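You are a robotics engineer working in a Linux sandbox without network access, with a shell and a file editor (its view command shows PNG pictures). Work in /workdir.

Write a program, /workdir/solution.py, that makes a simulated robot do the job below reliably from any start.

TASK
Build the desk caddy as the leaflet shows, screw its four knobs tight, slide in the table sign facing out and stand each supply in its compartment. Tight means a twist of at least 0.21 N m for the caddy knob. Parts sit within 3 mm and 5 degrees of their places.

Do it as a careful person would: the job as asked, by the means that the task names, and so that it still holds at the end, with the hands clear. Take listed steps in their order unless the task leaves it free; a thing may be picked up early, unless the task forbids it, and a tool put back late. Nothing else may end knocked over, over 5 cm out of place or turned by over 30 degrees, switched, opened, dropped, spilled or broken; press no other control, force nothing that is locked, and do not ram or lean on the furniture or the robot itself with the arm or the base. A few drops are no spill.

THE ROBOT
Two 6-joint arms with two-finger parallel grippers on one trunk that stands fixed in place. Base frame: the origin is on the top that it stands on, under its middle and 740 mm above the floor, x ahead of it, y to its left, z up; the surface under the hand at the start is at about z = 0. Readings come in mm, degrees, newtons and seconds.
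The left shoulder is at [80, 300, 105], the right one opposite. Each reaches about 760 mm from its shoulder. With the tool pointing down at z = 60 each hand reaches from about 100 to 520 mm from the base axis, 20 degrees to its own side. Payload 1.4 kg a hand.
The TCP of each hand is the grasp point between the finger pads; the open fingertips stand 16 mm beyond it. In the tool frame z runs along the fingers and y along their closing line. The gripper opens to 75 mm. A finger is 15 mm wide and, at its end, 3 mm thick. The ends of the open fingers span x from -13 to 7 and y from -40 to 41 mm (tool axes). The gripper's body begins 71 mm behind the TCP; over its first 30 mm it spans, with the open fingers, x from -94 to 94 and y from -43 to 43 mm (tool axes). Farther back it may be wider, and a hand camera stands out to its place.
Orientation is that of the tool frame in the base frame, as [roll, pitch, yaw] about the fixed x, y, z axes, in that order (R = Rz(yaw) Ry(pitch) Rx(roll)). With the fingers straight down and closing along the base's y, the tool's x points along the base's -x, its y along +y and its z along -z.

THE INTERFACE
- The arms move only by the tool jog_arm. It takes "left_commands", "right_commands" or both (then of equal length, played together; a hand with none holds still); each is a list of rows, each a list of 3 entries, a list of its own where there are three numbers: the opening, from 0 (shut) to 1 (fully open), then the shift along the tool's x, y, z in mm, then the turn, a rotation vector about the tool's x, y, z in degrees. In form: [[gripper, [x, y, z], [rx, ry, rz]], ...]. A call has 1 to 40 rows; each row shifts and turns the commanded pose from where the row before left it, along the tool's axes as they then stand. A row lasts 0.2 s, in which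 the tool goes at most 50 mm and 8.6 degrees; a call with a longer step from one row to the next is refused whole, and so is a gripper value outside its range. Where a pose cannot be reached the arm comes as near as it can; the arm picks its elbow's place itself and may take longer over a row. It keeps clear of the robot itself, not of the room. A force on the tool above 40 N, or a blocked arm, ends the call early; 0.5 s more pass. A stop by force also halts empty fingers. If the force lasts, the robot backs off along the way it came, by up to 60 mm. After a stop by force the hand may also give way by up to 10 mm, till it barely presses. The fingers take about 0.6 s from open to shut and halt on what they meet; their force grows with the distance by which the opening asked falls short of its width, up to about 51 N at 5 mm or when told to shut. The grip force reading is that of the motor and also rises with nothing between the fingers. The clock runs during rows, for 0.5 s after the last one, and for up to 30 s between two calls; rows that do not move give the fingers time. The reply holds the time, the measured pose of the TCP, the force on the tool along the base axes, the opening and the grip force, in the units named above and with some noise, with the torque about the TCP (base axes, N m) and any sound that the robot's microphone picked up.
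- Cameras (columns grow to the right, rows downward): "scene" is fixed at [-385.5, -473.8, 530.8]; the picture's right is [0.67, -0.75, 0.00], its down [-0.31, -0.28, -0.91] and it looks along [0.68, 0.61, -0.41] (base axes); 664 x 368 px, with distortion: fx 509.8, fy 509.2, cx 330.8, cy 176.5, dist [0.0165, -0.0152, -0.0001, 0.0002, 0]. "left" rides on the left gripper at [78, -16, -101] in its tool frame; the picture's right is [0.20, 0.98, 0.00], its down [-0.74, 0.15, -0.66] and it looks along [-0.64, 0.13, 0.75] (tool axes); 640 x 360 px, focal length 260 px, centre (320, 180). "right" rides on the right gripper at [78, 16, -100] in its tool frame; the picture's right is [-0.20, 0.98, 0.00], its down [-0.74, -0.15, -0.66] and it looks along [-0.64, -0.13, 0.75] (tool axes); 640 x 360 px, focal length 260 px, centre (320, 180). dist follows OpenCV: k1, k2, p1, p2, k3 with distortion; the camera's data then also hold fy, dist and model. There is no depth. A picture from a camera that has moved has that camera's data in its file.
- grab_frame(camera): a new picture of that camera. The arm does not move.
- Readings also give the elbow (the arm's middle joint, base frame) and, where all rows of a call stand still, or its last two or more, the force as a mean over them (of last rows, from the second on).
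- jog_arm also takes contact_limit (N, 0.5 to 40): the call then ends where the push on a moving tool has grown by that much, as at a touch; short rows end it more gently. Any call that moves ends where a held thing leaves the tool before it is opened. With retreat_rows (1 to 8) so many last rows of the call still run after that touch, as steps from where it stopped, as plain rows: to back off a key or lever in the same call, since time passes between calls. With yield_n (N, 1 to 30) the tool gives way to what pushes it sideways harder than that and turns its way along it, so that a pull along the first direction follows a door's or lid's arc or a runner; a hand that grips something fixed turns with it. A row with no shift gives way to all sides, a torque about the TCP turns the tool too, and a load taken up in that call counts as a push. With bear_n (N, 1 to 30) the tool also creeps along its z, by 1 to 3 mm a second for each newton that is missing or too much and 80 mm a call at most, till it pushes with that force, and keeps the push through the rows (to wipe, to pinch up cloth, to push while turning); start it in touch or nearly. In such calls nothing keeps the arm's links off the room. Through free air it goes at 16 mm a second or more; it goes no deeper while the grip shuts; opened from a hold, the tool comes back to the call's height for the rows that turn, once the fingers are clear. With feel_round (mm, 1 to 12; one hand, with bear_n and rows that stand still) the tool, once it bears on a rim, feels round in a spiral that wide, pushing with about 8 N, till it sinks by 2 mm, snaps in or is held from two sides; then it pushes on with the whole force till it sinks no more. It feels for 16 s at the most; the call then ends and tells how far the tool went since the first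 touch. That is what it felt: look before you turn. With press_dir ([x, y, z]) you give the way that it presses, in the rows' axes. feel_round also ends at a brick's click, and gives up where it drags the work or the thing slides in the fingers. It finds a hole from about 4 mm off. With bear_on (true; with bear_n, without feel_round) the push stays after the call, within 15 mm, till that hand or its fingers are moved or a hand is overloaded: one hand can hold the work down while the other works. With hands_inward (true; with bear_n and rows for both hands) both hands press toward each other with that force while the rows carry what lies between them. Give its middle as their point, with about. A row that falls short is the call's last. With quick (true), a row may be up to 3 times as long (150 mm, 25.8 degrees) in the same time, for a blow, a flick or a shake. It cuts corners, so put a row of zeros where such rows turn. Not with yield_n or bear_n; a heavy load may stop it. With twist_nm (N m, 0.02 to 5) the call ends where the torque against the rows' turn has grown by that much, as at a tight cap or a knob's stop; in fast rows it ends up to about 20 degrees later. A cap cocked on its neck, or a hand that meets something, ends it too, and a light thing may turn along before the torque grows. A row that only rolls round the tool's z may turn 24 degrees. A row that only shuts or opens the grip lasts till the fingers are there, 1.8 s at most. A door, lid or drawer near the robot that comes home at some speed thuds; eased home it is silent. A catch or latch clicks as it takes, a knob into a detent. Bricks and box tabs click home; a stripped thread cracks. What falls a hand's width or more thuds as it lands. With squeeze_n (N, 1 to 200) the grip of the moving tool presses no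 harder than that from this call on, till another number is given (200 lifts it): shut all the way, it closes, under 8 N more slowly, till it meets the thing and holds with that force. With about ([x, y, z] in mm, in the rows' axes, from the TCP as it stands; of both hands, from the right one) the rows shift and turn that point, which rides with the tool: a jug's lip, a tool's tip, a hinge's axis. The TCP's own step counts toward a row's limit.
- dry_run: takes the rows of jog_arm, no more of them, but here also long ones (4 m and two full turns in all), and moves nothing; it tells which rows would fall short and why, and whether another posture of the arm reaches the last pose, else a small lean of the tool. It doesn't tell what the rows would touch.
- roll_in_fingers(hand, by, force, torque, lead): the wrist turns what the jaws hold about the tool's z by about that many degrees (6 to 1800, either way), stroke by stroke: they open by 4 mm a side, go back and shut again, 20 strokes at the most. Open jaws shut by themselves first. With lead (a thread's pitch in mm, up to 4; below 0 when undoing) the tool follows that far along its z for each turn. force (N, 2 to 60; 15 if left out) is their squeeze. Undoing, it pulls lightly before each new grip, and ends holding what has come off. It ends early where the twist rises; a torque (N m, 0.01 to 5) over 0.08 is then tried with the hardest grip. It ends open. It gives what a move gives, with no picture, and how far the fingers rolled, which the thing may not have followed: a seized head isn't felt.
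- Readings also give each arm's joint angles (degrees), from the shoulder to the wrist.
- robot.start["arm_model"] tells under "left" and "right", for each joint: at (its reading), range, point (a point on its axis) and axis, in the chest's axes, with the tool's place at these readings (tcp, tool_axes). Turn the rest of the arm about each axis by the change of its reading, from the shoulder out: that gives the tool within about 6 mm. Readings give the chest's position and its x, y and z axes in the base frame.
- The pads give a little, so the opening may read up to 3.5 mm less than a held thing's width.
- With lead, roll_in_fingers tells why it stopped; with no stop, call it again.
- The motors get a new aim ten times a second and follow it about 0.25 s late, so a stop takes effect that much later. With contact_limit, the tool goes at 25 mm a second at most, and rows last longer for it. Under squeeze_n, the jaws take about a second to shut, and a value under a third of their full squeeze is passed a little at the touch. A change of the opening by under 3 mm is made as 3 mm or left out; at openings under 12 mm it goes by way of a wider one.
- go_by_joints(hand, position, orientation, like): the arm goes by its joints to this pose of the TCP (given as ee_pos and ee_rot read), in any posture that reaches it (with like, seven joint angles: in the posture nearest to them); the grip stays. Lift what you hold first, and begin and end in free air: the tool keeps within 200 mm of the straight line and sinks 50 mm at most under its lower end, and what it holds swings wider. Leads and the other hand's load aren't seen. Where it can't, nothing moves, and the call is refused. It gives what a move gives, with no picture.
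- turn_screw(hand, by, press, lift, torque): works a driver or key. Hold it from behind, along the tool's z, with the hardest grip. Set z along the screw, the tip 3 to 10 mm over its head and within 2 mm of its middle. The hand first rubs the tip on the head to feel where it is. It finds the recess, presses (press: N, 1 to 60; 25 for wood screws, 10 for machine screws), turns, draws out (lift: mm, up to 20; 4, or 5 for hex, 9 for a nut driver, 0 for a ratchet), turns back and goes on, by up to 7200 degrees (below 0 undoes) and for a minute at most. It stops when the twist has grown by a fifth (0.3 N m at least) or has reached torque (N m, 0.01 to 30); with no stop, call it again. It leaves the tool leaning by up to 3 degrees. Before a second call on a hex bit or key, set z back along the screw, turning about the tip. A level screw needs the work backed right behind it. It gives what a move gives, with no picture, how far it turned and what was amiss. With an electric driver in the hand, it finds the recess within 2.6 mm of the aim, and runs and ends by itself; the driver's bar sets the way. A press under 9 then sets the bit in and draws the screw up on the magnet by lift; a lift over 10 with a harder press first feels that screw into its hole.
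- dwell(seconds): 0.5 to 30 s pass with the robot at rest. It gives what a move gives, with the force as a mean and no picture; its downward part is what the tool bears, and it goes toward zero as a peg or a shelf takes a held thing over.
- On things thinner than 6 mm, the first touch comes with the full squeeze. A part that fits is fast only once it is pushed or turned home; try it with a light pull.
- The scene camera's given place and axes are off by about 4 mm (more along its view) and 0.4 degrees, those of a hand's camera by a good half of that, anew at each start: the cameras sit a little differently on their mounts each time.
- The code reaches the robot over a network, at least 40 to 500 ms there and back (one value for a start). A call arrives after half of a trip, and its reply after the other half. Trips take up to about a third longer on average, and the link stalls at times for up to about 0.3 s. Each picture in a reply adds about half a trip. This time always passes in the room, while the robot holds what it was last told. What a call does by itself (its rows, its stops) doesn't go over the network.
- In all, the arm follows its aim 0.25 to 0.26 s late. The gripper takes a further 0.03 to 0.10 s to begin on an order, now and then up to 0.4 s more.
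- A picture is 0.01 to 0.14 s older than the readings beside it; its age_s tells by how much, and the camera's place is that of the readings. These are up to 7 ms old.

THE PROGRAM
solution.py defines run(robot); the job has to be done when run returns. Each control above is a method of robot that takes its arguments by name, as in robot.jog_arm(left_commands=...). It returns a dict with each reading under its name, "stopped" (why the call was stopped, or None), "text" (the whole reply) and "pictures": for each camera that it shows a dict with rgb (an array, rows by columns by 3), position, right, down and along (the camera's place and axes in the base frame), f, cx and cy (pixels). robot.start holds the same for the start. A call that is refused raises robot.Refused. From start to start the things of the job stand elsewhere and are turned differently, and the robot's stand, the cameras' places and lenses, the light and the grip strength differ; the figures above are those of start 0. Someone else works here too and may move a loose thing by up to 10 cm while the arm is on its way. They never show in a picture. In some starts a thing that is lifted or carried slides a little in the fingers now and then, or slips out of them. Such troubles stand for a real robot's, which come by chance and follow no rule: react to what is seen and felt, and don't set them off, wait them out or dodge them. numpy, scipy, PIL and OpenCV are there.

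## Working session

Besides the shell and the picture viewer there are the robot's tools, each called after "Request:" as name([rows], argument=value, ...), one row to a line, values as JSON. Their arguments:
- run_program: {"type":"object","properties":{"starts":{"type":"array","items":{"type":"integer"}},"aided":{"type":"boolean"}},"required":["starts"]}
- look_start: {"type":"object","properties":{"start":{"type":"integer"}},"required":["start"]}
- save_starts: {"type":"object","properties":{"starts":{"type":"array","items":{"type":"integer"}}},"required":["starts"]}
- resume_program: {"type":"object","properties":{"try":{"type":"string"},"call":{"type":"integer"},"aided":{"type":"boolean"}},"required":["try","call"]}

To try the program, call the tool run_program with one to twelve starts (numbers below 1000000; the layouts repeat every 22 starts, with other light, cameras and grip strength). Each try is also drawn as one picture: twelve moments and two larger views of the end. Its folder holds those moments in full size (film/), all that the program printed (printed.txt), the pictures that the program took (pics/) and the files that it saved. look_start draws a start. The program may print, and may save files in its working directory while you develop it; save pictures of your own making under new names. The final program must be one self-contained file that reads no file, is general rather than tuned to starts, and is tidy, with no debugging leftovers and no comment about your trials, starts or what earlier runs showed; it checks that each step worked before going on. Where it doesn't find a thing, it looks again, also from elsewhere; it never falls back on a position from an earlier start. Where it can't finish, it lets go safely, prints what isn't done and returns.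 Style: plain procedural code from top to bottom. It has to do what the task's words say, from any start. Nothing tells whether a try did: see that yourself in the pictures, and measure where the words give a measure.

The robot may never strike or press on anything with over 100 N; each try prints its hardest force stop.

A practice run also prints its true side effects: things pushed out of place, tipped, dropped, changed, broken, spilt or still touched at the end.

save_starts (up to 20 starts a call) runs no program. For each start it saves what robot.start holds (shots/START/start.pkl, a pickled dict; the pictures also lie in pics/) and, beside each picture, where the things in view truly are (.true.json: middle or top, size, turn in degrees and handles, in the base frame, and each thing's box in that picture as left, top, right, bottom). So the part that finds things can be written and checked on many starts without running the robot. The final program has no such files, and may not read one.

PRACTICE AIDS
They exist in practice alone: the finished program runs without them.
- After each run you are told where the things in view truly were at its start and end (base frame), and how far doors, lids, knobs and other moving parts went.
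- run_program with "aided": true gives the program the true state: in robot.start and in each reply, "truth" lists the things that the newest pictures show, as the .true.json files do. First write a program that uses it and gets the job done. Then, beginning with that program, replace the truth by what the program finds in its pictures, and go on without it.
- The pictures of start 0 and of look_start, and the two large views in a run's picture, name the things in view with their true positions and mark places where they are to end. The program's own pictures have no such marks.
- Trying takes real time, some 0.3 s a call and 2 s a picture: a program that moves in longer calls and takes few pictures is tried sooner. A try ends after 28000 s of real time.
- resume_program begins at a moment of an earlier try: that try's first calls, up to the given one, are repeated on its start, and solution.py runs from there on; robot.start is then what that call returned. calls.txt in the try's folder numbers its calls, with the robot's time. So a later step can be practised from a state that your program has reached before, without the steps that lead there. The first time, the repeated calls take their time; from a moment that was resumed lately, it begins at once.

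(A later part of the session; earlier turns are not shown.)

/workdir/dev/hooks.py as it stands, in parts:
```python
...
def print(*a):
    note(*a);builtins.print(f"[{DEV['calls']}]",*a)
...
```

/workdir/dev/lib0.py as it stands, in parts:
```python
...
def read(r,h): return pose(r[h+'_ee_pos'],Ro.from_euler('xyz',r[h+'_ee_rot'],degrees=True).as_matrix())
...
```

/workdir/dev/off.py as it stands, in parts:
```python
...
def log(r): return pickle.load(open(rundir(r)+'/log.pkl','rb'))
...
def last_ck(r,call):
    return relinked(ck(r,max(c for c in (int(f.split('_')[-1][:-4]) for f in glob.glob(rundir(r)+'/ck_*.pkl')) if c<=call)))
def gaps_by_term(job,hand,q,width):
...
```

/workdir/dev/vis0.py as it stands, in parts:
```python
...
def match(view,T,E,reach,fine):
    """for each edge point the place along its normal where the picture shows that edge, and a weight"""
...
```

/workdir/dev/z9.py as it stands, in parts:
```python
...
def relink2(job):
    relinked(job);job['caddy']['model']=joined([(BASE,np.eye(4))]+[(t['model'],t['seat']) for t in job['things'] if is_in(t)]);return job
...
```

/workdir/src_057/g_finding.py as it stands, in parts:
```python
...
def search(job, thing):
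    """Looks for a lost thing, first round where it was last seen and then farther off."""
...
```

```bash
cd /workdir && python3 - <<'EOF'
import glob,os
best={}
for d in sorted(glob.glob('runs/05[0-7]_start*')):
    n=int(d.split('start')[1].split('_')[0])
    if glob.glob(d+'/ck_*.pkl') and '_' not in d.split('start')[1]: best[n%22]=os.path.basename(d)
print(sorted(best.items()));v=[best[k] for k in sorted(best)]
open('/tmp/l1','w').write(' '.join(v[::2]));open('/tmp/l2','w').write(' '.join(v[1::2]))
EOF
rm -f v/stuck_*; export OMP_NUM_THREADS=1 OPENBLAS_NUM_THREADS=1
nohup python3 dev/sim.py 5 $(cat /tmp/l1) > v/sim1.txt 2>&1 &
nohup python3 dev/sim.py 5 $(cat /tmp/l2) > v/sim2.txt 2>&1 &
sed -n 1,60p src/a_geometry.py; cat src/b_models.py src/c_vision.py
```

```text
[(0, '057_start484'), (1, '056_start463'), (2, '057_start486'), (3, '056_start465'), (4, '057_start488'), (5, '056_start467'), (6, '057_start490'), (8, '057_start492'), (9, '057_start471'), (11, '057_start495'), (12, '056_start474'), (13, '051_start409'), (15, '050_start389'), (16, '056_start478'), (18, '056_start480'), (19, '050_start393'), (20, '057_start482')]
"""Builds the desk caddy: posts, walls, dividers, knobs, table sign and supplies.

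Lengths are in mm, angles in degrees, poses are 4 x 4 matrices. Everything that is known about the
robot and the table is kept in one dict, `job`.
"""
import cv2
import numpy as np
from scipy import ndimage
from scipy.optimize import least_squares
from scipy.spatial import ConvexHull, KDTree
from scipy.spatial.transform import Rotation

# ---------------------------------------------------------------- poses

X, Y, Z = 0, 1, 2
DOWN = np.diag([-1.0, 1.0, -1.0])


def spin(axis, degrees):
    """Rotation matrices about one of the three axes."""
    a = np.radians(degrees)
    i, j = (axis + 1) % 3, (axis + 2) % 3
    R = np.zeros(np.shape(a) + (3, 3))
    R[..., axis, axis] = 1
    R[..., i, i] = R[..., j, j] = np.cos(a)
    R[..., j, i], R[..., i, j] = np.sin(a), -np.sin(a)
    return R


def pose(place=(0, 0, 0), R=np.eye(3)):
    T = np.zeros(np.broadcast_shapes(np.shape(place)[:-1], R.shape[:-2]) + (4, 4))
    T[..., :3, :3], T[..., :3, 3], T[..., 3, 3] = R, place, 1
    return T


def upright(x, y, z=0.0, yaw=0.0):
    return pose([x, y, z], spin(Z, yaw))


def inv(T):
    R = np.swapaxes(T[..., :3, :3], -1, -2)
    return pose(-np.einsum("...ij,...j->...i", R, T[..., :3, 3]), R)


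def apply(T, points):
    return points @ np.swapaxes(T[..., :3, :3], -1, -2) + (T[:3, 3] if T.ndim == 2 else T[..., None, :3, 3])


def raised(T, height):
    return pose([0, 0, height]) @ T


def turned(T, degrees):
    """T turned about the vertical through its origin."""
    return pose(T[..., :3, 3], spin(Z, np.array(degrees, float)) @ T[..., :3, :3])


def yaw_of(T):
    return np.degrees(np.arctan2(T[1, 0], T[0, 0]))

# ---------------------------------------------------------------- shapes of the things

TABLE, WOOD, BROWN, RED, YELLOW, GREEN, BLUE, TEAL, WHITE, ORANGE, PURPLE, BLACK, OTHER = range(13)


def make_model(boxes=(), cylinders=(), hulls=(), lines=(), step=2.5):
    """A shape with points along its edges.

    Boxes are (x0, x1, y0, y1, z0, z1, colour), upright cylinders (x, y, radius, z0, z1, colour),
    hulls are corner lists of black convex pieces, and lines are further edges (from, to).
    """
    boxes, cylinders = np.array(boxes, float).reshape(-1, 7), np.array(cylinders, float).reshape(-1, 6)
    low, high = np.minimum(boxes[:, 0:6:2], boxes[:, 1:6:2]), np.maximum(boxes[:, 0:6:2], boxes[:, 1:6:2])
    points, directions, unit = [np.zeros((0, 3))], [np.zeros((0, 3))], np.eye(3)
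    for lo, hi in zip(low, high):
        for i in np.flatnonzero(hi - lo >= 2):
            j, k = (i + 1) % 3, (i + 2) % 3
            around = 0.01 * np.array([a * unit[j] + b * unit[k] for a in (-1, 1) for b in (-1, 1)])
            for u, v in ((lo[j], lo[k]), (lo[j], hi[k]), (hi[j], lo[k]), (hi[j], hi[k])):
                p = spaced(lo[i], hi[i], step)[:, None] * unit[i] + u * unit[j] + v * unit[k]
                near = (p[:, None] + around)[:, :, None]
                filled = ((near > low) & (near < high)).all(3).any(2).sum(1)
                p = p[(filled == 1) | ((filled == 3) & ((hi - lo).min() > 0.5))]
                points.append(p)
                directions.append(np.tile(unit[i], (len(p), 1)))
    for x, y, radius, z0, z1, _ in cylinders:
        rim = spin(Z, spaced(0, 360, min(30, np.degrees(step / radius))))
        for z in (z0, z1) if z1 - z0 > 0.5 else (z1,):
            points.append([x, y, z] + radius * rim[..., X])
            directions.append(rim[..., Y])
    for a, b in np.array(lines, float):
        length = np.linalg.norm(b - a)
        points.append(a + spaced(0, 1, step / length)[:, None] * (b - a))
        directions.append(np.tile((b - a) / length, (len(points[-1]), 1)))
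    points = np.vstack(points)
    return dict(boxes=boxes, low=low, high=high, cylinders=cylinders, step=step,
                hulls=[ConvexHull(corners).equations for corners in hulls],
                colours=np.r_[boxes[:, 6], cylinders[:, 5], [BLACK] * len(hulls)].astype(int),
                points=points, directions=np.vstack(directions), bounds=(points.min(0), points.max(0)))


def spaced(start, end, step):
    count = max(4, int((end - start) / step))
    return start + (np.arange(count) + 0.5) / count * (end - start)


def mirrored(boxes):
    return boxes + [(-b[1], -b[0]) + b[2:] for b in boxes]


def joined(parts):
    """One model from (model, pose) pairs that are turned by quarter turns only."""
    boxes, cylinders = [], []
    for model, T in parts:
        for lo, hi, colour in zip(apply(T, model["low"]), apply(T, model["high"]), model["colours"]):
            boxes.append([*np.c_[lo, hi].ravel().round(3), colour])
        for x, y, radius, z0, z1, colour in model["cylinders"]:
            cylinders.append([*apply(T, np.array([x, y, 0]))[:2], radius, z0 + T[2, 3], z1 + T[2, 3], colour])
    return make_model(boxes, cylinders, step=3.0)


def finger_model(width):
    """Both fingers at this opening and the gripper's body, in the tool frame."""
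    tip, knee, shoulder = (7.06, 2.08, 13.37), (7.96, 6.43, -14.79), (9.02, 21.45, -53.51)
    end, far_knee, far_top = (2.97, 0, 17.01), (-9.22, 0, 10.79), (-44.91, 0, -40.53)
    lower = [tip, knee, end, far_knee, (7.06, 0, 13.4), (7.96, 0, -14.8), (-27, 0, -14.8), (-27, 3, -14.8)]
    upper = [knee, shoulder, far_top, (7.96, 0, -14.8), (-27, 0, -14.8), (14, 0, -68), (14, 26, -66), (-50, 0, -68)]
    hulls, lines = [], []
    for s in (1, -1):
        flip, shift = np.array([1, s, 1]), np.array([0, s * width / 2, 0])
        hulls += [np.array(corners) * flip + shift for corners in (lower, upper)]
        lines += list(np.array([(tip, knee), (knee, shoulder), (far_knee, far_top)]) * flip + shift)
    hulls.append([(x, y, z) for x in (-60, 12) for y in (-36, 36) for z in (-110, -70)])
    return make_model(hulls=hulls, lines=lines)


STUD, FLOOR, POCKET_FLOOR, RIM, STUD_TOP = 54.0, 10.0, 6.6, 72.0, 80.0
CORNERS = [(-STUD, -STUD), (STUD, -STUD), (STUD, STUD), (-STUD, STUD)]
BASE = make_model(
    [(-70, 70, -70, 70, 0, POCKET_FLOOR, WOOD)]
    + [b + (POCKET_FLOOR, FLOOR, WOOD) for b in ((-70, 70, -41.5, 41.5), (-41.5, 41.5, -70, 70), (-70, 70, 66.5, 70),
                                                 (-70, 70, -70, -66.5), (66.5, 70, -70, 70), (-70, -66.5, -70, 70))]
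    + [(-36, 36, -68.2, -58, FLOOR, FLOOR + 0.1, RED), (58, 68.2, -36, 36, FLOOR, FLOOR + 0.1, YELLOW),
       (-36, 36, 58, 68.2, FLOOR, FLOOR + 0.1, GREEN), (-68.2, -58, -36, 36, FLOOR, FLOOR + 0.1, BLUE)],
    [(x, y, radius, z0, z1, OTHER) for x, y in CORNERS for radius, z0, z1 in ((2.7, POCKET_FLOOR, 72), (2.9, 72, 79.6))],
    step=3.0)
POST = make_model([(-12, 6, -12, 6, 0, 66, BROWN), (-12, 12, -12, -3, 0, 66, BROWN), (-12, -3, -12, 12, 0, 66, BROWN),
                   (3, 12, 3, 12, 0, 66, BROWN)], [(0, 0, 3.4, 66, 66.1, OTHER)], step=2.0)
SOLID_POST = make_model([(-12, 12, -12, 12, 0, 66, BROWN)])
WALL = {colour: make_model([(-47.5, 47.5, -2.5, 2.5, 0, 62, colour)] + mirrored([(2.5, 6.3, 2.5, 6.3, 0, 62, colour)]))
        for colour in (YELLOW, GREEN, BLUE)}
WALL[RED] = make_model([(-47.5, 47.5, -2.5, 2.5, 0, 62, RED), (-28.1, 28.1, -8.4, -2.5, 24, 28, RED)] + mirrored(
    [(2.5, 6.3, 2.5, 6.3, 0, 62, RED), (24.5, 28.1, -8.4, -2.5, 28, 62, RED), (20.6, 24.5, -8.4, -6.4, 28, 62, RED)]))
LOWER = make_model([(-51, 51, -2, 2, 0, 30, WHITE)] + mirrored([(2.5, 51, -2, 2, 30, 60, WHITE)]))
UPPER = make_model([(-51, 51, -2, 2, 30, 60, TEAL)] + mirrored([(2.5, 51, -2, 2, 0, 30, TEAL)]))
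SIGN = make_model([(-24, 24, -1.4, 1.5, 0, 50, WOOD), (-23, 23, -1.5, -1.4, 1, 37, WHITE), (-23, 23, -1.5, -1.4, 37, 49, BLACK)], step=2.0)
KNOB = make_model(cylinders=[(0, 0, 13.8, 0, 11, BLACK), (0, 0, 11.5, 11, 14.3, BLACK)], step=2.0)
CRAYONS = make_model(cylinders=[(0, 0, 20.2, 0, 84, ORANGE), (0, 0, 20.5, 84, 102, ORANGE)])
STICK = make_model(cylinders=[(0, 0, 14.6, 0, 12.5, WHITE), (0, 0, 15, 12.5, 110, PURPLE)])
PENCILS = make_model(cylinders=[(0, 0, 17.2, 0, 94, BLACK), (0, 0, 17.5, 94, 112, BLACK)])
BOTTLE = make_model(cylinders=[(0, 0, 19, 0, 15.7, WHITE), (0, 0, 19, 15.7, 67.5, TEAL), (0, 0, 19, 67.5, 90.4, WHITE),
                               (0, 0, 9, 90.4, 100.6, WHITE), (0, 0, 10.5, 100.6, 110.4, TEAL), (0, 0, 3, 110.4, 130, TEAL)])


# ---------------------------------------------------------------- pictures

USUAL_TINT = np.array([-0.13, -0.11, 5.05])


def log_colours(rgb):
    """Red and blue against green, and the brightness, on a logarithmic scale."""
    log = np.log(cv2.GaussianBlur(rgb.astype(np.float32), (0, 0), 0.8) + 6)
    return np.stack([log[..., 0] - log[..., 1], log[..., 2] - log[..., 1], log.max(2)])


def colour_maps(rgb, tint):
    """For each colour, how much each pixel looks like it; tint is how the table looks to this camera.

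    A burnt-out pixel looks paler than it is and counts for each colour that it may have.
    """
    a, b, light = log_colours(rgb) - np.float32(tint - USUAL_TINT * [1, 1, 0])[:, None, None]
    table = (np.hypot(a - USUAL_TINT[0], b - USUAL_TINT[1]) < 0.05) & (light > -0.7)
    if table.mean() > 0.03:
        light = light - np.median(light[table])
    like = np.zeros((OTHER + 1,) + a.shape, np.float16)
    like[TABLE] = band(a, -0.3, -0.22, -0.08, -0.03) * band(b, -0.36, -0.26, -0.03, 0.05) * ramp(light, -1.1, -0.8)
    like[WOOD] = band(a, 0.0, 0.07, 0.22, 0.32) * band(b, -0.75, -0.55, -0.2, -0.12) * ramp(light, -1.0, -0.7)
    like[BROWN] = band(a, 0.1, 0.22, 0.5, 0.62) * band(b, -0.95, -0.8, -0.24, -0.15)
    like[RED] = ramp(a, 0.45, 0.65) * ramp(b + 0.6 * a, -0.1, 0.15)
    like[YELLOW] = band(a, -0.1, 0.0, 0.32, 0.42) * ramp(b, -0.62, -0.85)
    like[GREEN] = ramp(a, -0.25, -0.42) * ramp(b, -0.25, -0.42)
    like[BLUE] = ramp(b, 0.15, 0.35) * ramp(a, 0.02, -0.1)
    like[TEAL] = ramp(a, -0.28, -0.42) * band(b, -0.28, -0.18, 0.1, 0.2)
    like[WHITE] = band(a, -0.08, -0.04, 0.05, 0.09) * band(b, -0.2, -0.14, 0.06, 0.12) * ramp(light, -0.6, -0.35)
    like[ORANGE] = np.maximum(ramp(a, 0.4, 0.52) * ramp(b + 0.6 * a, -0.15, -0.35),
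                              ramp(a, 0.28, 0.36) * band(b, -0.8, -0.65, -0.25, -0.18) * ramp(light, 0.22, 0.32))
    like[PURPLE] = ramp(a, 0.08, 0.2) * ramp(b, 0.2, 0.35)
    like[BLACK] = band(b, -0.32, -0.22, 0.12, 0.2) * np.maximum(band(a, -0.14, -0.07, 0.1, 0.18) * ramp(light, -0.45, -0.75),
                                                                band(a, -0.28, -0.2, 0.16, 0.24) * ramp(light, -1.05, -1.3))
    burnt = ramp(rgb.astype(np.float32), 244, 252)
    like[TABLE] = np.maximum(like[TABLE], burnt[..., 1] * band(a, -0.22, -0.15, -0.04, -0.015) * band(b, -0.26, -0.18, 0, 0.05))
    for colour, share, palest in ((WOOD, 0.8, -0.1), (BROWN, 0.6, -0.2), (ORANGE, 0.6, -0.25), (YELLOW, 0.6, -0.45)):
        like[colour] = np.maximum(like[colour], share * burnt[..., 0] * ramp(b, palest, palest - 0.07))
    return like


def project(view, points):
    local = apply(inv(view["camera"]), points)
    return view["focal"] * local[..., :2] / np.maximum(local[..., 2:], 1) + view["centre"]


def rays(view, pixels):
    flat = (pixels - view["centre"]) / view["focal"]
    return np.concatenate([flat, np.ones(pixels.shape[:-1] + (1,))], -1) @ view["camera"][:3, :3].T


def inside(view, pixels):
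    return ((pixels > 3) & (pixels < np.array(view["rgb"].shape[1::-1]) - 4)).all(-1)


def nearest_pixels(view, points):
    """Rows and columns at which these points appear."""
    return tuple(np.clip(project(view, points).round()[..., ::-1], 0, np.array(view["rgb"].shape[:2]) - 1).astype(int).T)


def sample(image, pixels):
    image, pixels = np.asarray(image, np.float32), pixels.astype(np.float32)
    return cv2.remap(image, pixels[..., 0], pixels[..., 1], cv2.INTER_LINEAR, borderMode=cv2.BORDER_REPLICATE)


# ---------------------------------------------------------------- fitting shapes to pictures

def cast(bodies, eye, directions):
    """The nearest hit along each ray: how far along, on which body, and its colour."""
    count = len(directions)
    far, who, colour = np.full(count, 1e9), np.full(count, -1), np.full(count, -1)
    for n, body in enumerate(bodies):
        model, start = body["model"], apply(inv(body["pose"]), eye)
        d = directions @ body["pose"][:3, :3]
        d = np.where(np.abs(d) < 1e-9, 1e-9, d)
        enter = np.full((count, len(model["low"])), -1e9)
        leave = -enter
        for i in range(3):
            u, v = np.outer(1 / d[:, i], model["low"][:, i] - start[i]), np.outer(1 / d[:, i], model["high"][:, i] - start[i])
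            enter, leave = np.maximum(enter, np.minimum(u, v)), np.minimum(leave, np.maximum(u, v))
        round_ones = model["cylinders"]
        to_axis, flat = round_ones[:, :2] - start[:2], (d[:, :2] ** 2).sum(1)[:, None]
        middle = d[:, :2] @ to_axis.T / flat
        half = np.sqrt(np.maximum(middle ** 2 - ((to_axis ** 2).sum(1) - (round_ones[:, 2] - 0.03) ** 2) / flat, 0))
        u, v = np.outer(1 / d[:, Z], round_ones[:, 3] - start[Z]), np.outer(1 / d[:, Z], round_ones[:, 4] - start[Z])
        enter = np.c_[enter, np.maximum(middle - half, np.minimum(u, v))]
        leave = np.c_[leave, np.minimum(middle + half, np.maximum(u, v))]
        for planes in model["hulls"]:
            rate = d @ planes[:, :3].T + 1e-12
            at = -(planes[:, :3] @ start + planes[:, 3]) / rate
            enter = np.c_[enter, np.where(rate < 0, at, -1e9).max(1)]
            leave = np.c_[leave, np.where(rate > 0, at, 1e9).min(1)]
        hits = np.where((enter < leave) & (enter > 0), enter, 1e9)
        first, nearest = hits.argmin(1), hits.min(1)
        nearer = nearest < far
        far[nearer], who[nearer], colour[nearer] = nearest[nearer], n, model["colours"][first[nearer]]
    return far, who, colour


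def visible_edges(view, bodies):
    """Edge points of the first body that can be seen, their normals in the picture and the colours beside them."""
    model, T, eye = bodies[0]["model"], bodies[0]["pose"], view["camera"][:3, 3]
    points, directions = [model["points"]], [model["directions"]]
    for x, y, radius, z0, z1, _ in model["cylinders"]:
        dx, dy = apply(inv(T), eye)[:2] - (x, y)
        if np.hypot(dx, dy) > 1.2 * radius and z1 - z0 >= 2:
            heights = spaced(z0, z1, model["step"])[:, None] * [0, 0, 1]
            for a in np.arctan2(dy, dx) + np.arccos(radius / np.hypot(dx, dy)) * np.array([1, -1]):
                points.append([x + radius * np.cos(a), y + radius * np.sin(a), 0] + heights)
                directions.append(np.tile([0, 0, 1.0], (len(heights), 1)))
    points, directions = np.vstack(points), np.vstack(directions)
    world = apply(T, points)
    seen = inside(view, project(view, world)) & ((world - eye) @ view["camera"][:3, Z] > 20)
    seen[seen] = cast(bodies, eye, world[seen] - eye)[0] > 0.997
    points, pixels = points[seen], project(view, world[seen])
    along = project(view, apply(T, points + 0.1 * directions[seen])) - pixels
    normals = along[:, ::-1] * [-1, 1] / (np.linalg.norm(along, axis=1)[:, None] + 1e-9)
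    sides = np.array([cast(bodies, eye, rays(view, pixels + s * normals))[2] for s in (-1.2, 1.2)]).T
    return dict(points=points, normals=normals, sides=sides)


def fall_along(profiles):
    """By how much each row falls from three values to the next three."""
    mean = (profiles[:, :-2] + profiles[:, 1:-1] + profiles[:, 2:]) / 3
    return mean[:, :-3] - mean[:, 3:]


def match_by_colour(view, pixels, edges, reach):
    """For each edge point, where along its normal the expected colours change, and how clearly."""
    steps, sides = np.arange(-reach - 3, reach + 3.01), edges["sides"]
    lines = pixels[:, None] + steps[:, None] * edges["normals"][:, None]
    profile, used = np.zeros(lines.shape[:2]), np.zeros(len(pixels))
    for colour in set(np.unique(sides)) - {-1, OTHER}:
        for side, sign in ((0, 1), (1, -1)):
            chosen = (sides[:, side] == colour) & (sides[:, 1 - side] != colour)
            if chosen.any():
                profile[chosen] += sign * sample(view["like"][colour], lines[chosen])
                used[chosen] += 1
    contrast = np.linalg.norm(fall_along(np.log(sample(view["rgb"], lines) + 6)), axis=2)
    change, steps = fall_along(profile) / np.maximum(used, 1)[:, None] * ramp(contrast, 0.06, 0.18), (steps[5:] + steps[:-5]) / 2
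    best = (change * np.exp(-0.5 * (steps / (1.3 * reach)) ** 2)).argmax(1)
    return steps[best], ramp(change[np.arange(len(best)), best], 0.35, 0.7)


def match_by_contrast(view, pixels, edges, reach):
    """For each edge point, where along its normal the nearest clear edge lies, to a fraction of a pixel."""
    steps, normals = np.arange(-reach - 1.5, reach + 1.51, 0.5), edges["normals"]
    lines = pixels[:, None] + steps[:, None] * normals[:, None]
    profile = sum(sample(view["rgb"], lines + k * (normals[:, ::-1] * [1, -1])[:, None]) for k in (-1, 0, 1)) / 3
    change, steps = np.linalg.norm(profile[:, 3:] - profile[:, :-3], axis=2), (steps[3:] + steps[:-3]) / 2
    peaks = (change[:, 1:-1] >= change[:, 2:]) & (change[:, 1:-1] > change[:, :-2])
    best = (peaks * change[:, 1:-1] * np.exp(-0.5 * (steps[1:-1] / (0.7 * reach)) ** 2)).argmax(1)
    rows = np.arange(len(best))
    before, top, after = (change[rows, best + k] for k in range(3))
    at = steps[best + 1] + 0.25 * (before - after) / np.minimum(before - 2 * top + after, -1e-6)
    return np.clip(at, -reach, reach), peaks[rows, best] * ramp(top, 6, 30)


ROUGH_TO_FINE = [(match_by_colour, 9), (match_by_colour, 5), (match_by_colour, 3),
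                 (match_by_contrast, 2.5), (match_by_contrast, 1.5), (match_by_contrast, 1.5)]


def fit(view, bodies, leeway, expected=None, stages=ROUGH_TO_FINE):
    """Moves the first body till its edges lie on those in the picture; returns the share that does.

    leeway tells how far the body may be from the expected pose, along and about its own axes.
    """
    body, pull, share = bodies[0], np.diag(1.0 / np.square(leeway)), 0.0
    expected = body["pose"] if expected is None else expected
    for match, reach in stages:
        edges = visible_edges(view, bodies)
        points, normals = edges["points"], edges["normals"]
        if len(points) < 8:
            return 0.0
        pixels = project(view, apply(body["pose"], points))
        shift, clarity = match(view, pixels, edges, reach)
        goal = pixels + shift[:, None] * normals
        for cut in (2.0, 1.0, 0.6, 0.6):
            T = inv(view["camera"]) @ body["pose"]
            local = apply(T, points)
            misfit = ((goal - view["focal"] * local[:, :2] / local[:, 2:] - view["centre"]) * normals).sum(1)
            slope = np.c_[normals, -(normals * local[:, :2]).sum(1) / local[:, 2]] * view["focal"] / local[:, 2:] @ T[:3, :3]
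            slope = np.c_[slope, np.radians(np.cross(points, slope))]
            weight = clarity * np.maximum(0, 1 - (misfit / (cut * reach)) ** 2) ** 2 / (0.4 * reach) ** 2
            step = np.linalg.solve(slope.T @ (slope * weight[:, None]) + pull,
                                   slope.T @ (weight * misfit) - pull @ offset(expected, body["pose"]))
            body["pose"] = nudge(body["pose"], step)
        outline = edges["sides"][:, 0] != edges["sides"][:, 1]
        share = ((clarity > 0.2) & (np.abs(misfit) < 0.8))[outline].sum() / max(outline.sum(), 8)
    return share


def outline_scores(view, bodies, poses, blur=3):
    """For each of these poses of the first body, how well the colours change across its outline."""
    edges = visible_edges(view, bodies)
    chosen = np.flatnonzero(edges["sides"][:, 0] != edges["sides"][:, 1])
    chosen = chosen[::1 + len(chosen) // 150]
    scores = np.zeros(len(poses))
    if len(chosen) < 8:
        return scores
    pixels = project(view, apply(poses, edges["points"][chosen]))
    normals, sides = edges["normals"][chosen], edges["sides"][chosen]
    for colour in set(np.unique(sides)) - {OTHER}:
        image = cv2.GaussianBlur(view["like"][max(colour, TABLE)].astype(np.float32), (0, 0), blur)
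        for side, sign in ((0, -1), (1, 1)):
            k = sides[:, side] == colour
            if k.any():
                across = sign * blur * normals[k]
                scores += (sample(image, pixels[:, k] + across) - sample(image, pixels[:, k] - across)).sum(1)
    return scores / len(chosen)


def shifted(T, span, step, turns=(0,)):
    """Poses on a level grid round T, each with these turns."""
    grid = np.arange(-span, span + 1e-6, step)
    shifts = pose(np.array([(x, y, 0) for x in grid for y in grid]))
    return (shifts[:, None] @ turned(T, turns)).reshape(-1, 4, 4)


def colour_share(view, bodies):
    """How much the visible part of the first body has the colours that it should have; a black lid may glare grey."""
    pixels = np.clip(project(view, apply(bodies[0]["pose"], bodies[0]["model"]["points"])), 0, 2 * view["centre"])
    (u0, v0), (u1, v1) = pixels.min(0), pixels.max(0)
    grid = np.stack(np.meshgrid(np.linspace(u0, u1, 30), np.linspace(v0, v1, 30)), -1).reshape(-1, 2)
    grid = grid[inside(view, grid)]
    _, who, colour = cast(bodies, view["camera"][:3, 3], rays(view, grid))
    mine = (who == 0) & (colour != OTHER)
    columns, rows = grid[mine].round().astype(int).T
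    glare = 0.6 * view["like"][WHITE, rows, columns] * (colour[mine] == BLACK) * is_round(bodies[0])
    return np.maximum(view["like"][colour[mine], rows, columns], glare).sum(dtype=float) / max(mine.sum(), 20)


def colour_match(view, bodies, share):
    """The colour share; any round lid may glare, so one whose outline fits very well passes without its colour."""
    return max(colour_share(view, bodies), 0.5 * ramp(share, 0.6, 0.85) * is_round(bodies[0]))
```

```bash
cd /workdir && cat src/e_looking.py; cat tools/build.py
```

```text
# ---------------------------------------------------------------- looking with the hand cameras

VIEW_SLOPES = np.array([1.23, 0.69], np.float32)
ON_TABLE = [30, 30, 2.5, 0.7, 0.7, 20]
IN_FINGERS = [1.5, 1, 0.7, 0.5, 1.0, 0.5]
SLIDES = np.array([pose([x, 0, z], spin(Y, turn)) for x in range(-8, 9, 2) for z in range(-8, 17, 2) for turn in range(-6, 7, 3)])


def look(job, hand):
    picture, width = job["robot"].grab_frame(camera=hand)["pictures"][hand], job["reading"][hand + "_gripper_width"]
    view = dict(rgb=picture["rgb"], like=colour_maps(picture["rgb"], job["tint"][hand]), focal=picture["f"],
                centre=np.array([picture["cx"], picture["cy"]]) - 0.5, hand=hand, joints=motor_joints(job, hand),
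                fingers=finger_model(width), free=open_view(job, hand, width))
    place_camera(job, view)
    if job["held"][hand]:
        job["held"][hand]["pose"] = view["tool"] @ job["held"][hand]["grip"]
    return view


def place_camera(job, view):
    view["tool"] = true_pose(job, view["hand"], view["joints"])
    view["camera"] = view["tool"] @ job["mount"][view["hand"]]


def scene(job, view, thing):
    """The thing, followed by all that may hide it in this view or lie behind it."""
    around = standing_things(job) + [t for t in [job["held"][view["hand"]]] if t]
    near = [t for t in around if t is not thing and np.linalg.norm((t["pose"] - thing["pose"])[:2, 3]) < 170]
    return [thing, dict(model=view["fingers"], pose=view["tool"])] + near


def measure_tint(job, views):
    """Learns how the table looks to a camera: it fills most of the ground near the robot."""
    places = table_places(20).reshape(-1, 3)
    places = places[(places[:, X] < NEAREST_LEAFLET) & (np.abs(places[:, Y]) < NEAREST_WALL)]
    found = np.hstack([log_colours(v["rgb"])[:, *nearest_pixels(v, places[sight_of(v["camera"], v["free"], places) > 0.1])]
                       for v in views])
    tint = job["tint"][views[0]["hand"]] = np.median(found[:, found[2] > np.median(found[2]) - 0.4], 1)
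    for view in views:
        view["like"] = colour_maps(view["rgb"], tint)


def measure_mount(job, views):
    """Finds where the camera really sits on its hand from the outline of the open fingers."""
    hand, found = views[0]["hand"], []
    for view in views:
        place_camera(job, view)
        fingers = dict(model=view["fingers"], pose=view["tool"])
        share = fit(view, [fingers], [2.5, 2.5, 2.5, 0.25, 0.25, 0.25], stages=[(match_by_colour, 16)] + ROUGH_TO_FINE)
        found.append((share, inv(fingers["pose"]) @ view["camera"]))
    job["mount"][hand] = max(found, key=lambda f: f[0])[1]


def open_view(job, hand, width):
    """A coarse picture of where the hand does not block its camera's view."""
    grid = np.stack(np.meshgrid(np.linspace(-1, 1, 80) * VIEW_SLOPES[0], np.linspace(-1, 1, 45) * VIEW_SLOPES[1], [1.0]), -1)
    mount, held = job["mount"][hand], job["held"][hand]
    bodies = [dict(model=finger_model(width), pose=np.eye(4))] + ([dict(held, pose=held["grip"])] if held else [])
    free = cast(bodies, mount[:3, 3], grid.reshape(-1, 3) @ mount[:3, :3].T)[1] < 0
    return cv2.erode(free.reshape(45, 80).astype(np.uint8), np.ones((3, 3)), borderValue=0)


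def sight_of(cameras, free, points):
    """How well a camera at each of these poses sees each point: 0 if hidden, 1 if near and from above."""
    local = apply(inv(cameras), points).astype(np.float32)
    slopes = local[..., :2] / np.maximum(local[..., 2:], 1) / VIEW_SLOPES
    columns, rows = np.moveaxis(((np.clip(slopes, -1, 1) + 1) * [39.5, 22]).round().astype(int), -1, 0)
    distance = np.linalg.norm(local, axis=-1)
    return free[rows, columns] * np.minimum(1, (300 / distance) ** 2) * ramp(cameras[..., 2, 3:] / distance, 0.15, 0.6)


def viewpoints(job, hand, points, count=1500):
    """Free postures that see some of these points, and how well each sees each of them."""
    q = job["random"].uniform([-140, -65, 15, 10, 50, -110], [140, 75, 150, 82, 130, 110], (30000, 6))
    tools = true_pose(job, hand, q)
    useful = (tools[:, 2, 2] < -0.55) & (tools[:, 2, 3] > job["floor"] + 25) & (tools[:, 2, 3] < 340)
    q, cameras = q[useful], tools[useful] @ job["mount"][hand]
    width = job["reading"][hand + "_gripper_width"]
    free = open_view(job, hand, width)
    promise = sight_of(cameras, free, points[::1 + len(points) // 40]).mean(1)
    chosen = np.argsort(-promise * job["random"].uniform(0.2, 1, len(q)))[:count]
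    gaps, heights = clearance(job, hand, q[chosen], width, job["held"][hand])
    chosen = chosen[(promise[chosen] > 0) & (gaps > 30) & (heights > job["floor"] + 10)]
    return q[chosen], sight_of(cameras[chosen], free, points)


def effort(job, hand, postures):
    return np.abs(postures - job["aim"][hand]).sum(-1)


def look_over(job, hand, points, count, earlier=()):
    """Takes pictures that together show these points best, beyond what the earlier ones show."""
    postures, sight = viewpoints(job, hand, points, 4000)
    known = sum((sight_of(v["camera"], v["free"], points) for v in earlier), np.zeros(len(points)))
    wanted, views = np.ones(len(postures)), []
    for _ in range(4 * count * (len(postures) > 0)):
        gain = wanted * (np.log(known + sight + 0.1) - np.log(known + 0.1)).sum(1)
        best = np.argmax(gain / (600 + effort(job, hand, postures)))
        wanted *= ramp(np.abs(postures - postures[best]).sum(1), 0, 90)
        if travel_if_free(job, hand, postures[best]):
            views.append(look(job, hand))
            known = known + sight[best]
        if len(views) == count:
            break
    return views


# ---------------------------------------------------------------- calibration

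USUAL_ERRORS = np.array([0.7, 1, 1, 3, 3, 3, 15, 15, 15, 0.5, 0.5, 1.3, 1.3])
SIGHTING_NOISE = np.array([0.6, 0.6, 0.6, 0.2, 0.2, 0.2])


def solve_errors(job, sightings):
    """The errors of both arms, whose stands tilt alike, and the base's place, that explain all sightings of the base.

    In the posture that they start in, the fingertips are within some millimetres of their readings.
    """
    base, start = job["caddy"], {hand: read_pose(job["robot"].start, hand) for hand in SIDE}

    def with_errors(x):
        return dict(error=dict(left=arm_error(np.r_[x[:11], x[22:24]]), right=arm_error(x[11:24])))

    def misfit(x):
        errors = with_errors(x)
        found = np.array([true_pose(errors, hand, q) @ seen for hand, q, seen, _ in sightings])
        noise = np.array([s[3] for s in sightings])[:, None] * SIGHTING_NOISE
        drift = np.array([(true_pose(errors, hand, joints_for(hand, T)) - T)[:3, 3] for hand, T in start.items()])
        return np.r_[(offset(upright(x[24], x[25], 0, x[26]), found) / noise).ravel(), drift.ravel() / 3,
                     x[:24] / np.r_[USUAL_ERRORS[:11], USUAL_ERRORS]]

    x = np.r_[np.zeros(24), base["pose"][:2, 3], yaw_of(base["pose"])]
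    for loss in ("soft_l1", "cauchy"):
        x = least_squares(misfit, x, loss=loss, f_scale=2.5).x
    job.update(with_errors(x))
    base["pose"] = upright(x[24], x[25], 0, x[26])
    note("errors", x[:24], np.square(misfit(x)).sum())


def most_telling(job, hand, postures, done):
    """The posture whose picture adds most to what is known about the arm's errors."""
    def slopes(q):
        def base_seen(x):
            return inv(true_pose(dict(error={hand: arm_error(x)}), hand, q)) @ job["caddy"]["pose"]
        return np.stack([offset(base_seen(0 * e), base_seen(e)) for e in np.diag(USUAL_ERRORS)], -1) / np.c_[1.5 * SIGHTING_NOISE]

    known = np.eye(len(USUAL_ERRORS)) + sum(s.T @ s for s in map(slopes, done))
    new = slopes(postures)
    gain = np.linalg.slogdet(known + np.swapaxes(new, 1, 2) @ new)[1]
    return postures[np.argmax(gain - 0.004 * effort(job, hand, postures))]


def sight_base(job, view, sightings, span):
    """Fits the base freely to this view and, if it is there, learns from it."""
    seen = dict(job["caddy"])
    bodies = [seen, dict(model=view["fingers"], pose=view["tool"])]
    for reach, step, turns, blur in ((span, 6, range(-12, 13, 4), 5), (9, 3, (-3, 0, 3), 3)):
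        poses = shifted(seen["pose"], reach, step, turns)
        seen["pose"] = poses[outline_scores(view, bodies, poses, blur).argmax()]
    share = fit(view, bodies, [30, 30, 20, 5, 5, 10], stages=[(match_by_colour, 14)] * 2 + ROUGH_TO_FINE)
    note("sight base", view["hand"], share, colour_share(view, bodies), offset(job["caddy"]["pose"], seen["pose"]))
    if share < 0.5 or colour_share(view, bodies) < 0.5:
        return False
    away = np.linalg.norm((view["camera"] - seen["pose"])[:3, 3])
    sightings.append((view["hand"], view["joints"], inv(view["tool"]) @ seen["pose"], max(1, (away / 280) ** 2)))
    solve_errors(job, sightings)
    return True


def calibrate(job, hand, sightings, views):
    """Looks at the base from several postures to learn how the real hand differs from its readings."""
    done, outline = [], np.array([(x, y, 10) for x in (-75, 0, 75) for y in (-75, 0, 75)])
    for attempt in range(14):
        if attempt in (0, 2):
            postures, sight = viewpoints(job, hand, apply(job["caddy"]["pose"], outline), 3000)
            whole = sight.min(1)
            postures = postures[whole > max(0.12, 0.5 * whole.max(initial=0))][:250]
        if len(done) == 8 or len(postures) == 0:
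            break
        q = most_telling(job, hand, postures, done)
        postures = postures[(postures != q).any(1)]
        if travel_if_free(job, hand, q):
            views.append(look(job, hand))
            if sight_base(job, views[-1], sightings, 72 if len(done) < 3 else 24):
                done.append(views[-1]["joints"])
    return len(done) >= 4


# ---------------------------------------------------------------- finding one thing again

def groove_signs(view, bodies):
    """For each quarter turn of a post, evidence that its grooves are on those sides, from its top and its faces."""
    eye, solid = view["camera"][:3, 3], dict(model=SOLID_POST, pose=bodies[0]["pose"])
    signs = np.zeros(4)
    for k, side in enumerate(solid["pose"] @ pose(R=spin(Z, 90.0 * np.arange(4)))):
        spots = [(8.5, 66)] * 2
        if apply(inv(side), eye)[X] - 12 > 0.6 * abs(apply(inv(side), eye)[Y]):
            spots += [(12, z) for z in (25, 35, 45, 55)]
        points = apply(side, np.array([(x, y, z) for x, z in spots for y in (0, -7.5, 7.5)]))
        pixels = project(view, points)
        seen = (inside(view, pixels) & (cast([solid] + bodies[1:], eye, points - eye)[0] > 0.99)).reshape(-1, 3).all(1)
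        colours = np.log(sample(view["rgb"], pixels[None])[0] + 6).reshape(-1, 3, 3)
        contrast = np.linalg.norm(colours[:, :1] - colours[:, 1:], axis=2).min(1)
        signs[k] = (np.minimum(contrast, 0.5) - 0.17)[seen].sum()
    return signs + np.roll(signs, -1)


def face_signs(view, fits, around):
    """Evidence for each of two ways round of a plate: how well each fits, and the patches where they would look different.

    The sign's print has no one colour; all that counts there is whether the face in view is plain wood.
    """
    matches = np.array([seen["match"] for seen in fits])
    best = fits[matches.argmax()]
    ways = [dict(best, pose=best["pose"] @ upright(0, 0, 0, 180 * (seen is not best))) for seen in fits]
    outline = np.vstack([project(view, apply(way["pose"], way["model"]["points"])) for way in ways])
    (u0, v0), (u1, v1) = np.clip([outline.min(0), outline.max(0)], 0, np.array(view["rgb"].shape[1::-1]) - 1).astype(int)
    rows, columns = np.mgrid[v0:v1 + 1, u0:u1 + 1]
    directions, expected = rays(view, np.stack([columns, rows], -1).reshape(-1, 2)), []
    for way in ways:
        _, who, colour = cast([way] + around, view["camera"][:3, 3], directions)
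        expected.append(np.where(who == 0, colour, OTHER).reshape(rows.shape))
    if best["model"] is SIGN:
        face, wood = ndimage.binary_erosion(expected[0] != expected[1], np.ones((3, 3))), view["like"][WOOD, rows, columns] - 0.5
        return np.array([np.where(mine == WOOD, wood, -wood)[face].sum(dtype=float) / 30 for mine in expected])
    differ = ndimage.binary_opening(expected[0] != expected[1], np.ones((2, 2)))
    return 15 * matches + [(view["like"][mine, rows, columns] - 0.5)[differ & (mine != OTHER)].sum(dtype=float) / 30 for mine in expected]


def is_lying(thing):
    return thing["rest"][Z, Z] < 0.9


def has_heading(thing):
    return not is_round(thing) or is_lying(thing)


def sees_from_side(view, thing):
    """Whether the thing is a standing post whose top the view hardly shows."""
    eye = apply(inv(thing["pose"]), view["camera"][:3, 3]) - thing["model"]["bounds"][1] * [0, 0, 1]
    return thing["model"] is POST and not is_lying(thing) and eye[Z] < 0.4 * np.hypot(eye[X], eye[Y])


def shows_heading(view, thing):
    """Whether the view tells how the thing is turned; without a post's top or foot, that is mixed up with its distance."""
    if not sees_from_side(view, thing):
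        return has_heading(thing)
    foot = raised(thing["pose"], -8)[:3, 3]
    return inside(view, project(view, foot)) and np.linalg.norm(foot - view["camera"][:3, 3]) < 450


def likely_starts(view, bodies, span):
    """Poses within span from which to fit the first body, the most promising first."""
    thing = bodies[0]
    start, turns = thing["pose"], range(-45, 45, 9) if thing["model"] is POST else range(-20, 21, 4)
    if sees_from_side(view, thing) and shows_heading(view, thing):
        span = max(span, 28)
    for reach, step, angles, blur in [(span, 8, range(-42, 43, 6), 6)] * (span > 40) + [(min(span, 28), 4, turns, 4)] * (span > 10):
        poses = shifted(start, reach, step, angles if shows_heading(view, thing) else [0])
        poses = poses[np.argsort(-outline_scores(view, [dict(thing, pose=start)] + bodies[1:], poses, blur))]
        start = poses[0]
    yield start
    if span > 10:
        yield thing["pose"]
        for _ in range(min(4, len(poses) // 30)):
            poses = poses[np.abs(offset(poses[0], poses)).max(1) > 7]
            yield poses[0]


def fit_on_table(view, thing, around, span, tries, turn=0):
    """A copy of the thing, turned about its own upright, at the pose within span that fits the view best."""
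    flip, fits = upright(0, 0, 0, turn), []
    thing = dict(thing, pose=thing["pose"] @ flip, rest=thing["rest"] @ flip)
    leeway = own_axes(thing["rest"], ON_TABLE) * [1, 1, 1, 1, 1, 1e-3 if is_round(thing) else 1 if shows_heading(view, thing) else 0.03]
    for start in likely_starts(view, [thing] + around, span):
        seen, poses = dict(thing, pose=start), shifted(start, 4, 1.5, (-3, 0, 3) if shows_heading(view, thing) else [0])
        seen["pose"] = poses[outline_scores(view, [seen] + around, poses, 2).argmax()]
        expected = raised(levelled(seen["pose"], seen["rest"]), np.clip((seen["pose"] - seen["rest"])[Z, 3], -5, 5))
        seen["share"] = fit(view, [seen] + around, leeway, expected, ROUGH_TO_FINE[1:])
        seen["match"] = seen["share"] * colour_match(view, [seen] + around, seen["share"])
        fits.append(seen)
        if seen["share"] > (0.92 if sees_from_side(view, thing) else 0.75) and seen["match"] > 0.4 or len(fits) == tries:
            break
    return max(fits, key=lambda seen: seen["share"] + seen["match"])


def locate(job, view, thing, span=6, tries=1):
    """Fits a standing thing to this view within span of where it was; tells how well it matches, 0 if it is not there."""
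    around = scene(job, view, thing)[1:] + [rack_of(thing)] * thing["rack"]
    seen, count = fit_on_table(view, thing, around, span, tries), len(thing["signs"])
    if count > 1:
        if count == 2:
            signs = face_signs(view, [seen, fit_on_table(view, thing, around, span, tries, 180)], around)
        else:
            signs = groove_signs(view, [seen] + around)
        signs = np.maximum(signs - signs.max(), -3) * min(1.0, 200 / np.linalg.norm((view["camera"] - seen["pose"])[:3, 3])) ** 2
        note("signs", signs, thing["signs"])
        signs += thing["signs"] * is_near(thing["pose"], seen["pose"], 25)
        if signs.argmax():
            seen = fit_on_table(view, seen, around, 12, tries, 360 / count * signs.argmax())
        seen["signs"] = np.roll(signs, -signs.argmax())
    note("locate", thing["name"], seen["share"], seen["match"] / max(seen["share"], 0.01), offset(thing["pose"], seen["pose"]))
    if seen["share"] < 0.4 or seen["match"] < 0.3 * seen["share"]:
        return 0
    thing.update(seen)
    return seen["match"]


def own_axes(T, leeway):
    """A leeway along and about the outer axes, put into those of the pose T."""
    return (np.reshape(leeway, (2, 3)) @ np.abs(T[:3, :3])).ravel()


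def fit_in_hand(view, thing, around, start, expected, rough):
    """How well the held thing matches this view when it is fitted from this start, and its pose in the tool frame."""
    bodies, leeway = [dict(thing, pose=start)] + around, own_axes(thing["grip"], IN_FINGERS)
    fit(view, bodies, leeway * own_axes(thing["grip"], [1, 0.3, 1, 0.2, 1, 0.2]), expected, rough)
    share = fit(view, bodies, leeway, expected, ROUGH_TO_FINE[3:])
    colours = colour_match(view, bodies, share)
    return share * colours * (share > 0.4 and colours > 0.3), inv(view["tool"]) @ bodies[0]["pose"]


def locate_in_hand(job, view, thing):
    """Fits the held thing to this view, also as if it had slid or pivoted; tells whether it is in the fingers.

    Between flat pads it can only shift in their plane and turn about their closing line.
    The grip is the median of the last fits that agree.
    """
    around, flat = scene(job, view, thing)[1:], thing["flat grip"]
    fits = [fit_in_hand(view, thing, around, thing["pose"], view["tool"] @ flat, ROUGH_TO_FINE[2:3])]
    for pivoted in view["tool"] @ pose(R=spin(Y, np.array([0, -13, 13, -26, 26.0]))):
        slides = pivoted @ SLIDES @ flat
        slid = slides[outline_scores(view, [dict(thing, pose=pivoted @ flat)] + around, slides, 2).argmax()]
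        fits.append(fit_in_hand(view, thing, around, slid, slid, ROUGH_TO_FINE[1:3]))
    matches = np.array([match for match, _ in fits])
    match, grip = fits[np.argmax(matches * (matches > [0, 0, 0.42, 0.42, 0.42, 0.42]) / [1, 1.2, 1.4, 1.4, 1.42, 1.42])]
    note("in hand", thing["name"], fits[0][0], match, offset(thing["grip"], grip), offset(thing["flat grip"], grip))
    if not match:
        return False
    if not is_near(thing["grip"], grip, 2):
        thing["flat grip"], thing["fits"] = flat_grip(inv(thing["flat grip"]), inv(grip)), []
    thing["fits"] = thing["fits"][-4:] + [offset(thing["flat grip"], grip)]
    thing["grip"] = nudge(thing["flat grip"], np.median(thing["fits"], 0))
    thing["pose"] = view["tool"] @ thing["grip"]
    return True


def flat_grip(grasp, found):
    """A thing's pose in the tool frame, by the grasp nearest to the found one that has the pads flat as in the given one."""
    return inv(nudge(grasp, offset(grasp, found) * [1, 0, 1, 0, 1, 0]))
import sys,glob,zlib,base64
# build.py [dev/exp.py [RUNDIR CALL]]  -> solution.py ; without arguments the clean final file
src=''.join(open(f).read() for f in sorted(glob.glob('/workdir/src/*.py')))
if len(sys.argv)>1:
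    src+='\n'+open('/workdir/dev/hooks.py').read()
    if len(sys.argv)>2:
        d=glob.glob(f'/workdir/runs/{sys.argv[2]}*')[0]
        src+=f"\nSTATE_CALL={sys.argv[3]}\nSTATE='{base64.b64encode(zlib.compress(open(f'{d}/ck_{sys.argv[3]}.pkl','rb').read())).decode()}'\n"
    else: src+='\nSTATE=None\n'
    src+=open(sys.argv[1]).read()
    src+='''
def run(robot):
    try: main(robot)
    except Exception: traceback.print_exc(file=__import__('sys').stdout)
    finally: finish()
'''
else:
    import re
    src=re.sub(r'(?m)^ *(note|checkpoint)\(.*\n','',src).rstrip()+'\n'
compile(src,'solution.py','exec');open('/workdir/solution.py','w').write(src);print(len(src.splitlines()),'lines')
```

```bash
cd /workdir && cat > /tmp/a.py <<'EOF'
import pickle,glob,re,collections
for d in sorted(glob.glob('/workdir/runs/05[67]_start*')):
    try: L=pickle.load(open(d+'/log.pkl','rb'))
    except Exception as e: print(d,e);continue
    C=collections.defaultdict(list)
    for l in L:
        if l[0]=='call':
            for line in l[4].get('text','').split('\n'):
                if not re.match(r'(t:|left_|right_|chest|taken|stops so far|(left|right) joints allow|$)',line) and l[2]!='dry_run':
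                    C[re.sub(r'[-\d.]+','#',line)[:70]].append((l[1],line))
    print(d[-12:],{k:(len(v),v[-1][0],re.findall(r'[\d.]+',v[-1][1])[:2]) for k,v in C.items() if 'twist' not in k and 'squeeze' not in k and 'torque' not in k})
EOF
python3 /tmp/a.py | cut -c1-700; cat v/sim1.txt v/sim2.txt
```

```text
056_start463 {}
056_start465 {'the left upper arm leant on something, up to # N': (2, 825, ['8']), 'heard: thud': (1, 1195, []), 'stopped in row # (left hand): the held thing left the tool; the comman': (1, 1195, ['7'])}
056_start467 {}
056_start471 {}
056_start474 {'left hand out of reach, approached as far as the arm can: row # (row #': (2, 1261, ['2', '2'])}
056_start478 {'left hand out of reach, approached as far as the arm can: row # (row #': (1, 283, ['4', '4'])}
056_start480 {}
056_start482 {}
057_start471 {}
057_start482 {'the right forearm leant on something, up to # N': (3, 769, ['9']), 'hardest press of base, trunk or arm so far: # N': (359, 1301, ['57']), 'stopped in row # (right hand): the arm was blocked (forearm on somethi': (1, 768, ['4'])}
057_start484 {}
057_start486 {'left hand out of reach, approached as far as the arm can: row # (row #': (1, 970, ['3', '3']), 'the left forearm leant on something, up to # N': (1, 1007, ['7'])}
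057_start488 {}
057_start490 {}
057_start492 {}
057_start495 {}
```

```bash
cd /workdir && cat > /tmp/a.py <<'EOF'
exec(open('/workdir/dev/z9.py').read())
import re
for d in sorted(glob.glob('/workdir/runs/05[0-7]_start*')):
    try: L=pickle.load(open(d+'/log.pkl','rb'))
    except Exception as e: continue
    r=os.path.basename(d) if 0 else d.split('/')[-1]
    for l in L:
        if l[0]=='call' and 'leant on' in l[4].get('text',''):
            t=l[4]['text'];line=[x for x in t.split('\n') if 'leant' in x][0];hand='left' if 'left' in line else 'right'
            q=np.delete(eval(re.search(hand+r'_joint angles: (.*)',t).group(1)),2)
            try: job=relink2(last_ck(r,l[1]))
            except Exception as e: print(r,l[1],line,q);continue
            print(r,l[1],l[2],line,q,re.search(hand+r'_ee_pos: (.*)',t).group(1),gaps_by_term(job,hand,q,40)[:3])
EOF
python3 /tmp/a.py | cut -c1-330; cat v/sim1.txt v/sim2.txt
```

```text
051_start416 147 the left forearm leant on something, up to 12 N [-62.9  -0.6  91.   69.1  94.3  84.6]
051_start416 150 the left forearm leant on something, up to 5 N [50.7 -8.8 90.2 80.1 82.6 -3.4]
051_start416 153 the left forearm leant on something, up to 16 N [-64.9   0.7  88.1  79.3  79.3  12.4]
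051_start416 184 the left forearm leant on something, up to 35 N [-86.3  -6.2 101.   73.   61.1  98.7]
055_start438 770 jog_arm the right forearm leant on something, up to 12 N [-10.9  61.6  34.2  83.9  90.9  19.2] [515.4, -375.8, 25.0] [(-15.2, 'link', 'room'), (4.1, 'hand', 0, 'knob'), (6.1, 'hand', 'room')]
055_start438 771 jog_arm the right forearm leant on something, up to 12 N [-10.9  62.5  31.7  86.5  90.7  19.1] [512.2, -374.9, 28.8] [(-14.8, 'link', 'room'), (6.4, 'hand', 0, 'knob'), (7.9, 'hand', 'room')]
055_start438 773 jog_arm the right forearm leant on something, up to 5 N [-9.5 49.9 48.  73.9 91.6  5.8] [517.4, -376.5, 56.9] [(1.7, 'link', 'room'), (21.7, 'hand', 'room'), (26.5, 'hand', 0, 'knob')]
055_start438 780 jog_arm the right forearm leant on something, up to 20 N [-9.7 61.4 32.3 86.  90.8  5.1] [511.3, -375.4, 34.7] [(-15.5, 'link', 'room'), (9.6, 'hand', 0, 'knob'), (16.4, 'hand', 'room')]
055_start438 781 jog_arm the right forearm leant on something, up to 8 N [-9.7 61.4 32.3 86.  90.8  5.1] [511.3, -375.4, 34.7] [(-15.5, 'link', 'room'), (8.9, 'hand', 0, 'knob'), (16.4, 'hand', 'room')]
055_start438 783 jog_arm the right forearm leant on something, up to 8 N [-10.7  33.   77.5  52.1  82.7 -24.3] [501.3, -380.5, 54.6] [(16.0, 'hand', 'room'), (25.1, 'hand', 0, 'knob'), (44.4, 'hand', 42, 'glue bottle')]
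055_start460 802 jog_arm the right forearm leant on something, up to 6 N [-10.6  61.5  33.7  84.6  91.   19.7] [515.4, -373.2, 28.3] [(-15.1, 'link', 'room'), (-0.4, 'hand', 'room'), (7.9, 'hand', 17, 'knob')]
055_start460 803 jog_arm the right forearm leant on something, up to 16 N [-10.6  62.2  32.1  86.   90.8  19.7] [514.3, -372.1, 29.2] [(-15.3, 'link', 'room'), (-0.6, 'hand', 'room'), (9.1, 'hand', 17, 'knob')]
055_start460 804 jog_arm the right forearm leant on something, up to 16 N [-10.6  62.7  30.9  87.3  90.7  19.7] [512.2, -371.6, 31.1] [(-15.1, 'link', 'room'), (-0.3, 'hand', 'room'), (7.3, 'hand', 0, 'knob')]
055_start460 806 jog_arm the right forearm leant on something, up to 23 N [ -8.   50.6  46.8  75.9  87.6 -22.3] [516.5, -373.9, 56.3] [(-0.6, 'link', 'room'), (1.0, 'hand', 'room'), (25.7, 'hand', 0, 'knob')]
055_start460 811 jog_arm the right forearm leant on something, up to 11 N [ -6.9  59.9  35.2  84.9  91.2 -21.3] [510.9, -374.5, 35.3] [(-16.7, 'link', 'room'), (1.0, 'hand', 'room'), (10.0, 'hand', 17, 'knob')]
055_start460 812 jog_arm the right forearm leant on something, up to 11 N [ -6.9  59.9  35.2  84.9  91.2 -21.3] [510.9, -374.5, 35.3] [(-16.7, 'link', 'room'), (1.0, 'hand', 'room'), (9.6, 'hand', 17, 'knob')]
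055_start460 814 jog_arm the right forearm leant on something, up to 10 N [-8.3 31.2 80.4 48.5 92.8  6.3] [502.0, -367.8, 55.3] [(16.0, 'hand', 'room'), (24.3, 'hand', 17, 'knob'), (53.8, 'link', 1, 'pencil tube')]
056_start465 822 jog_arm the left upper arm leant on something, up to 11 N [ 25.4 -19.3 119.7  72.9  97.2  54.9] [223.1, 206.3, 124.2] [(21.7, 'link', 0, 'caddy'), (36.4, 'hand', 0, 'caddy'), (104.2, 'self')]
056_start465 825 jog_arm the left upper arm leant on something, up to 8 N [ 25.6 -18.  126.7  64.6  97.8  59.3] [230.2, 201.9, 89.5] [(4.7, 'hand', 0, 'caddy'), (21.7, 'link', 0, 'caddy'), (82.8, 'hand', 42, 'crayon tube')]
057_start482 764 jog_arm the right forearm leant on something, up to 5 N [-7.8 58.1 36.9 81.9 90.8 -7.6] [517.4, -371.2, 40.5] [(-15.2, 'link', 'room'), (11.6, 'hand', 17, 'knob'), (16.0, 'hand', 'room')]
057_start482 768 jog_arm the right forearm leant on something, up to 58 N [-8.4 61.1 30.5 87.5 91.  -8.5] [512.1, -376.0, 45.1] [(-15.8, 'link', 'room'), (16.0, 'hand', 'room'), (17.9, 'hand', 0, 'knob')]
057_start482 769 jog_arm the right forearm leant on something, up to 9 N [-8.4 61.1 30.5 87.5 90.9 -8.5] [512.0, -375.7, 44.9] [(-15.8, 'link', 'room'), (16.0, 'hand', 'room'), (16.3, 'hand', 0, 'knob')]
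057_start486 1007 jog_arm the left forearm leant on something, up to 7 N [ 93.4  28.   87.3  47.7 124.2  56.7] [97.4, -138.9, 58.7] [(32.4, 'link', 'parked', 1), (44.0, 'hand', 'mast'), (48.5, 'link', 'mast')]
```

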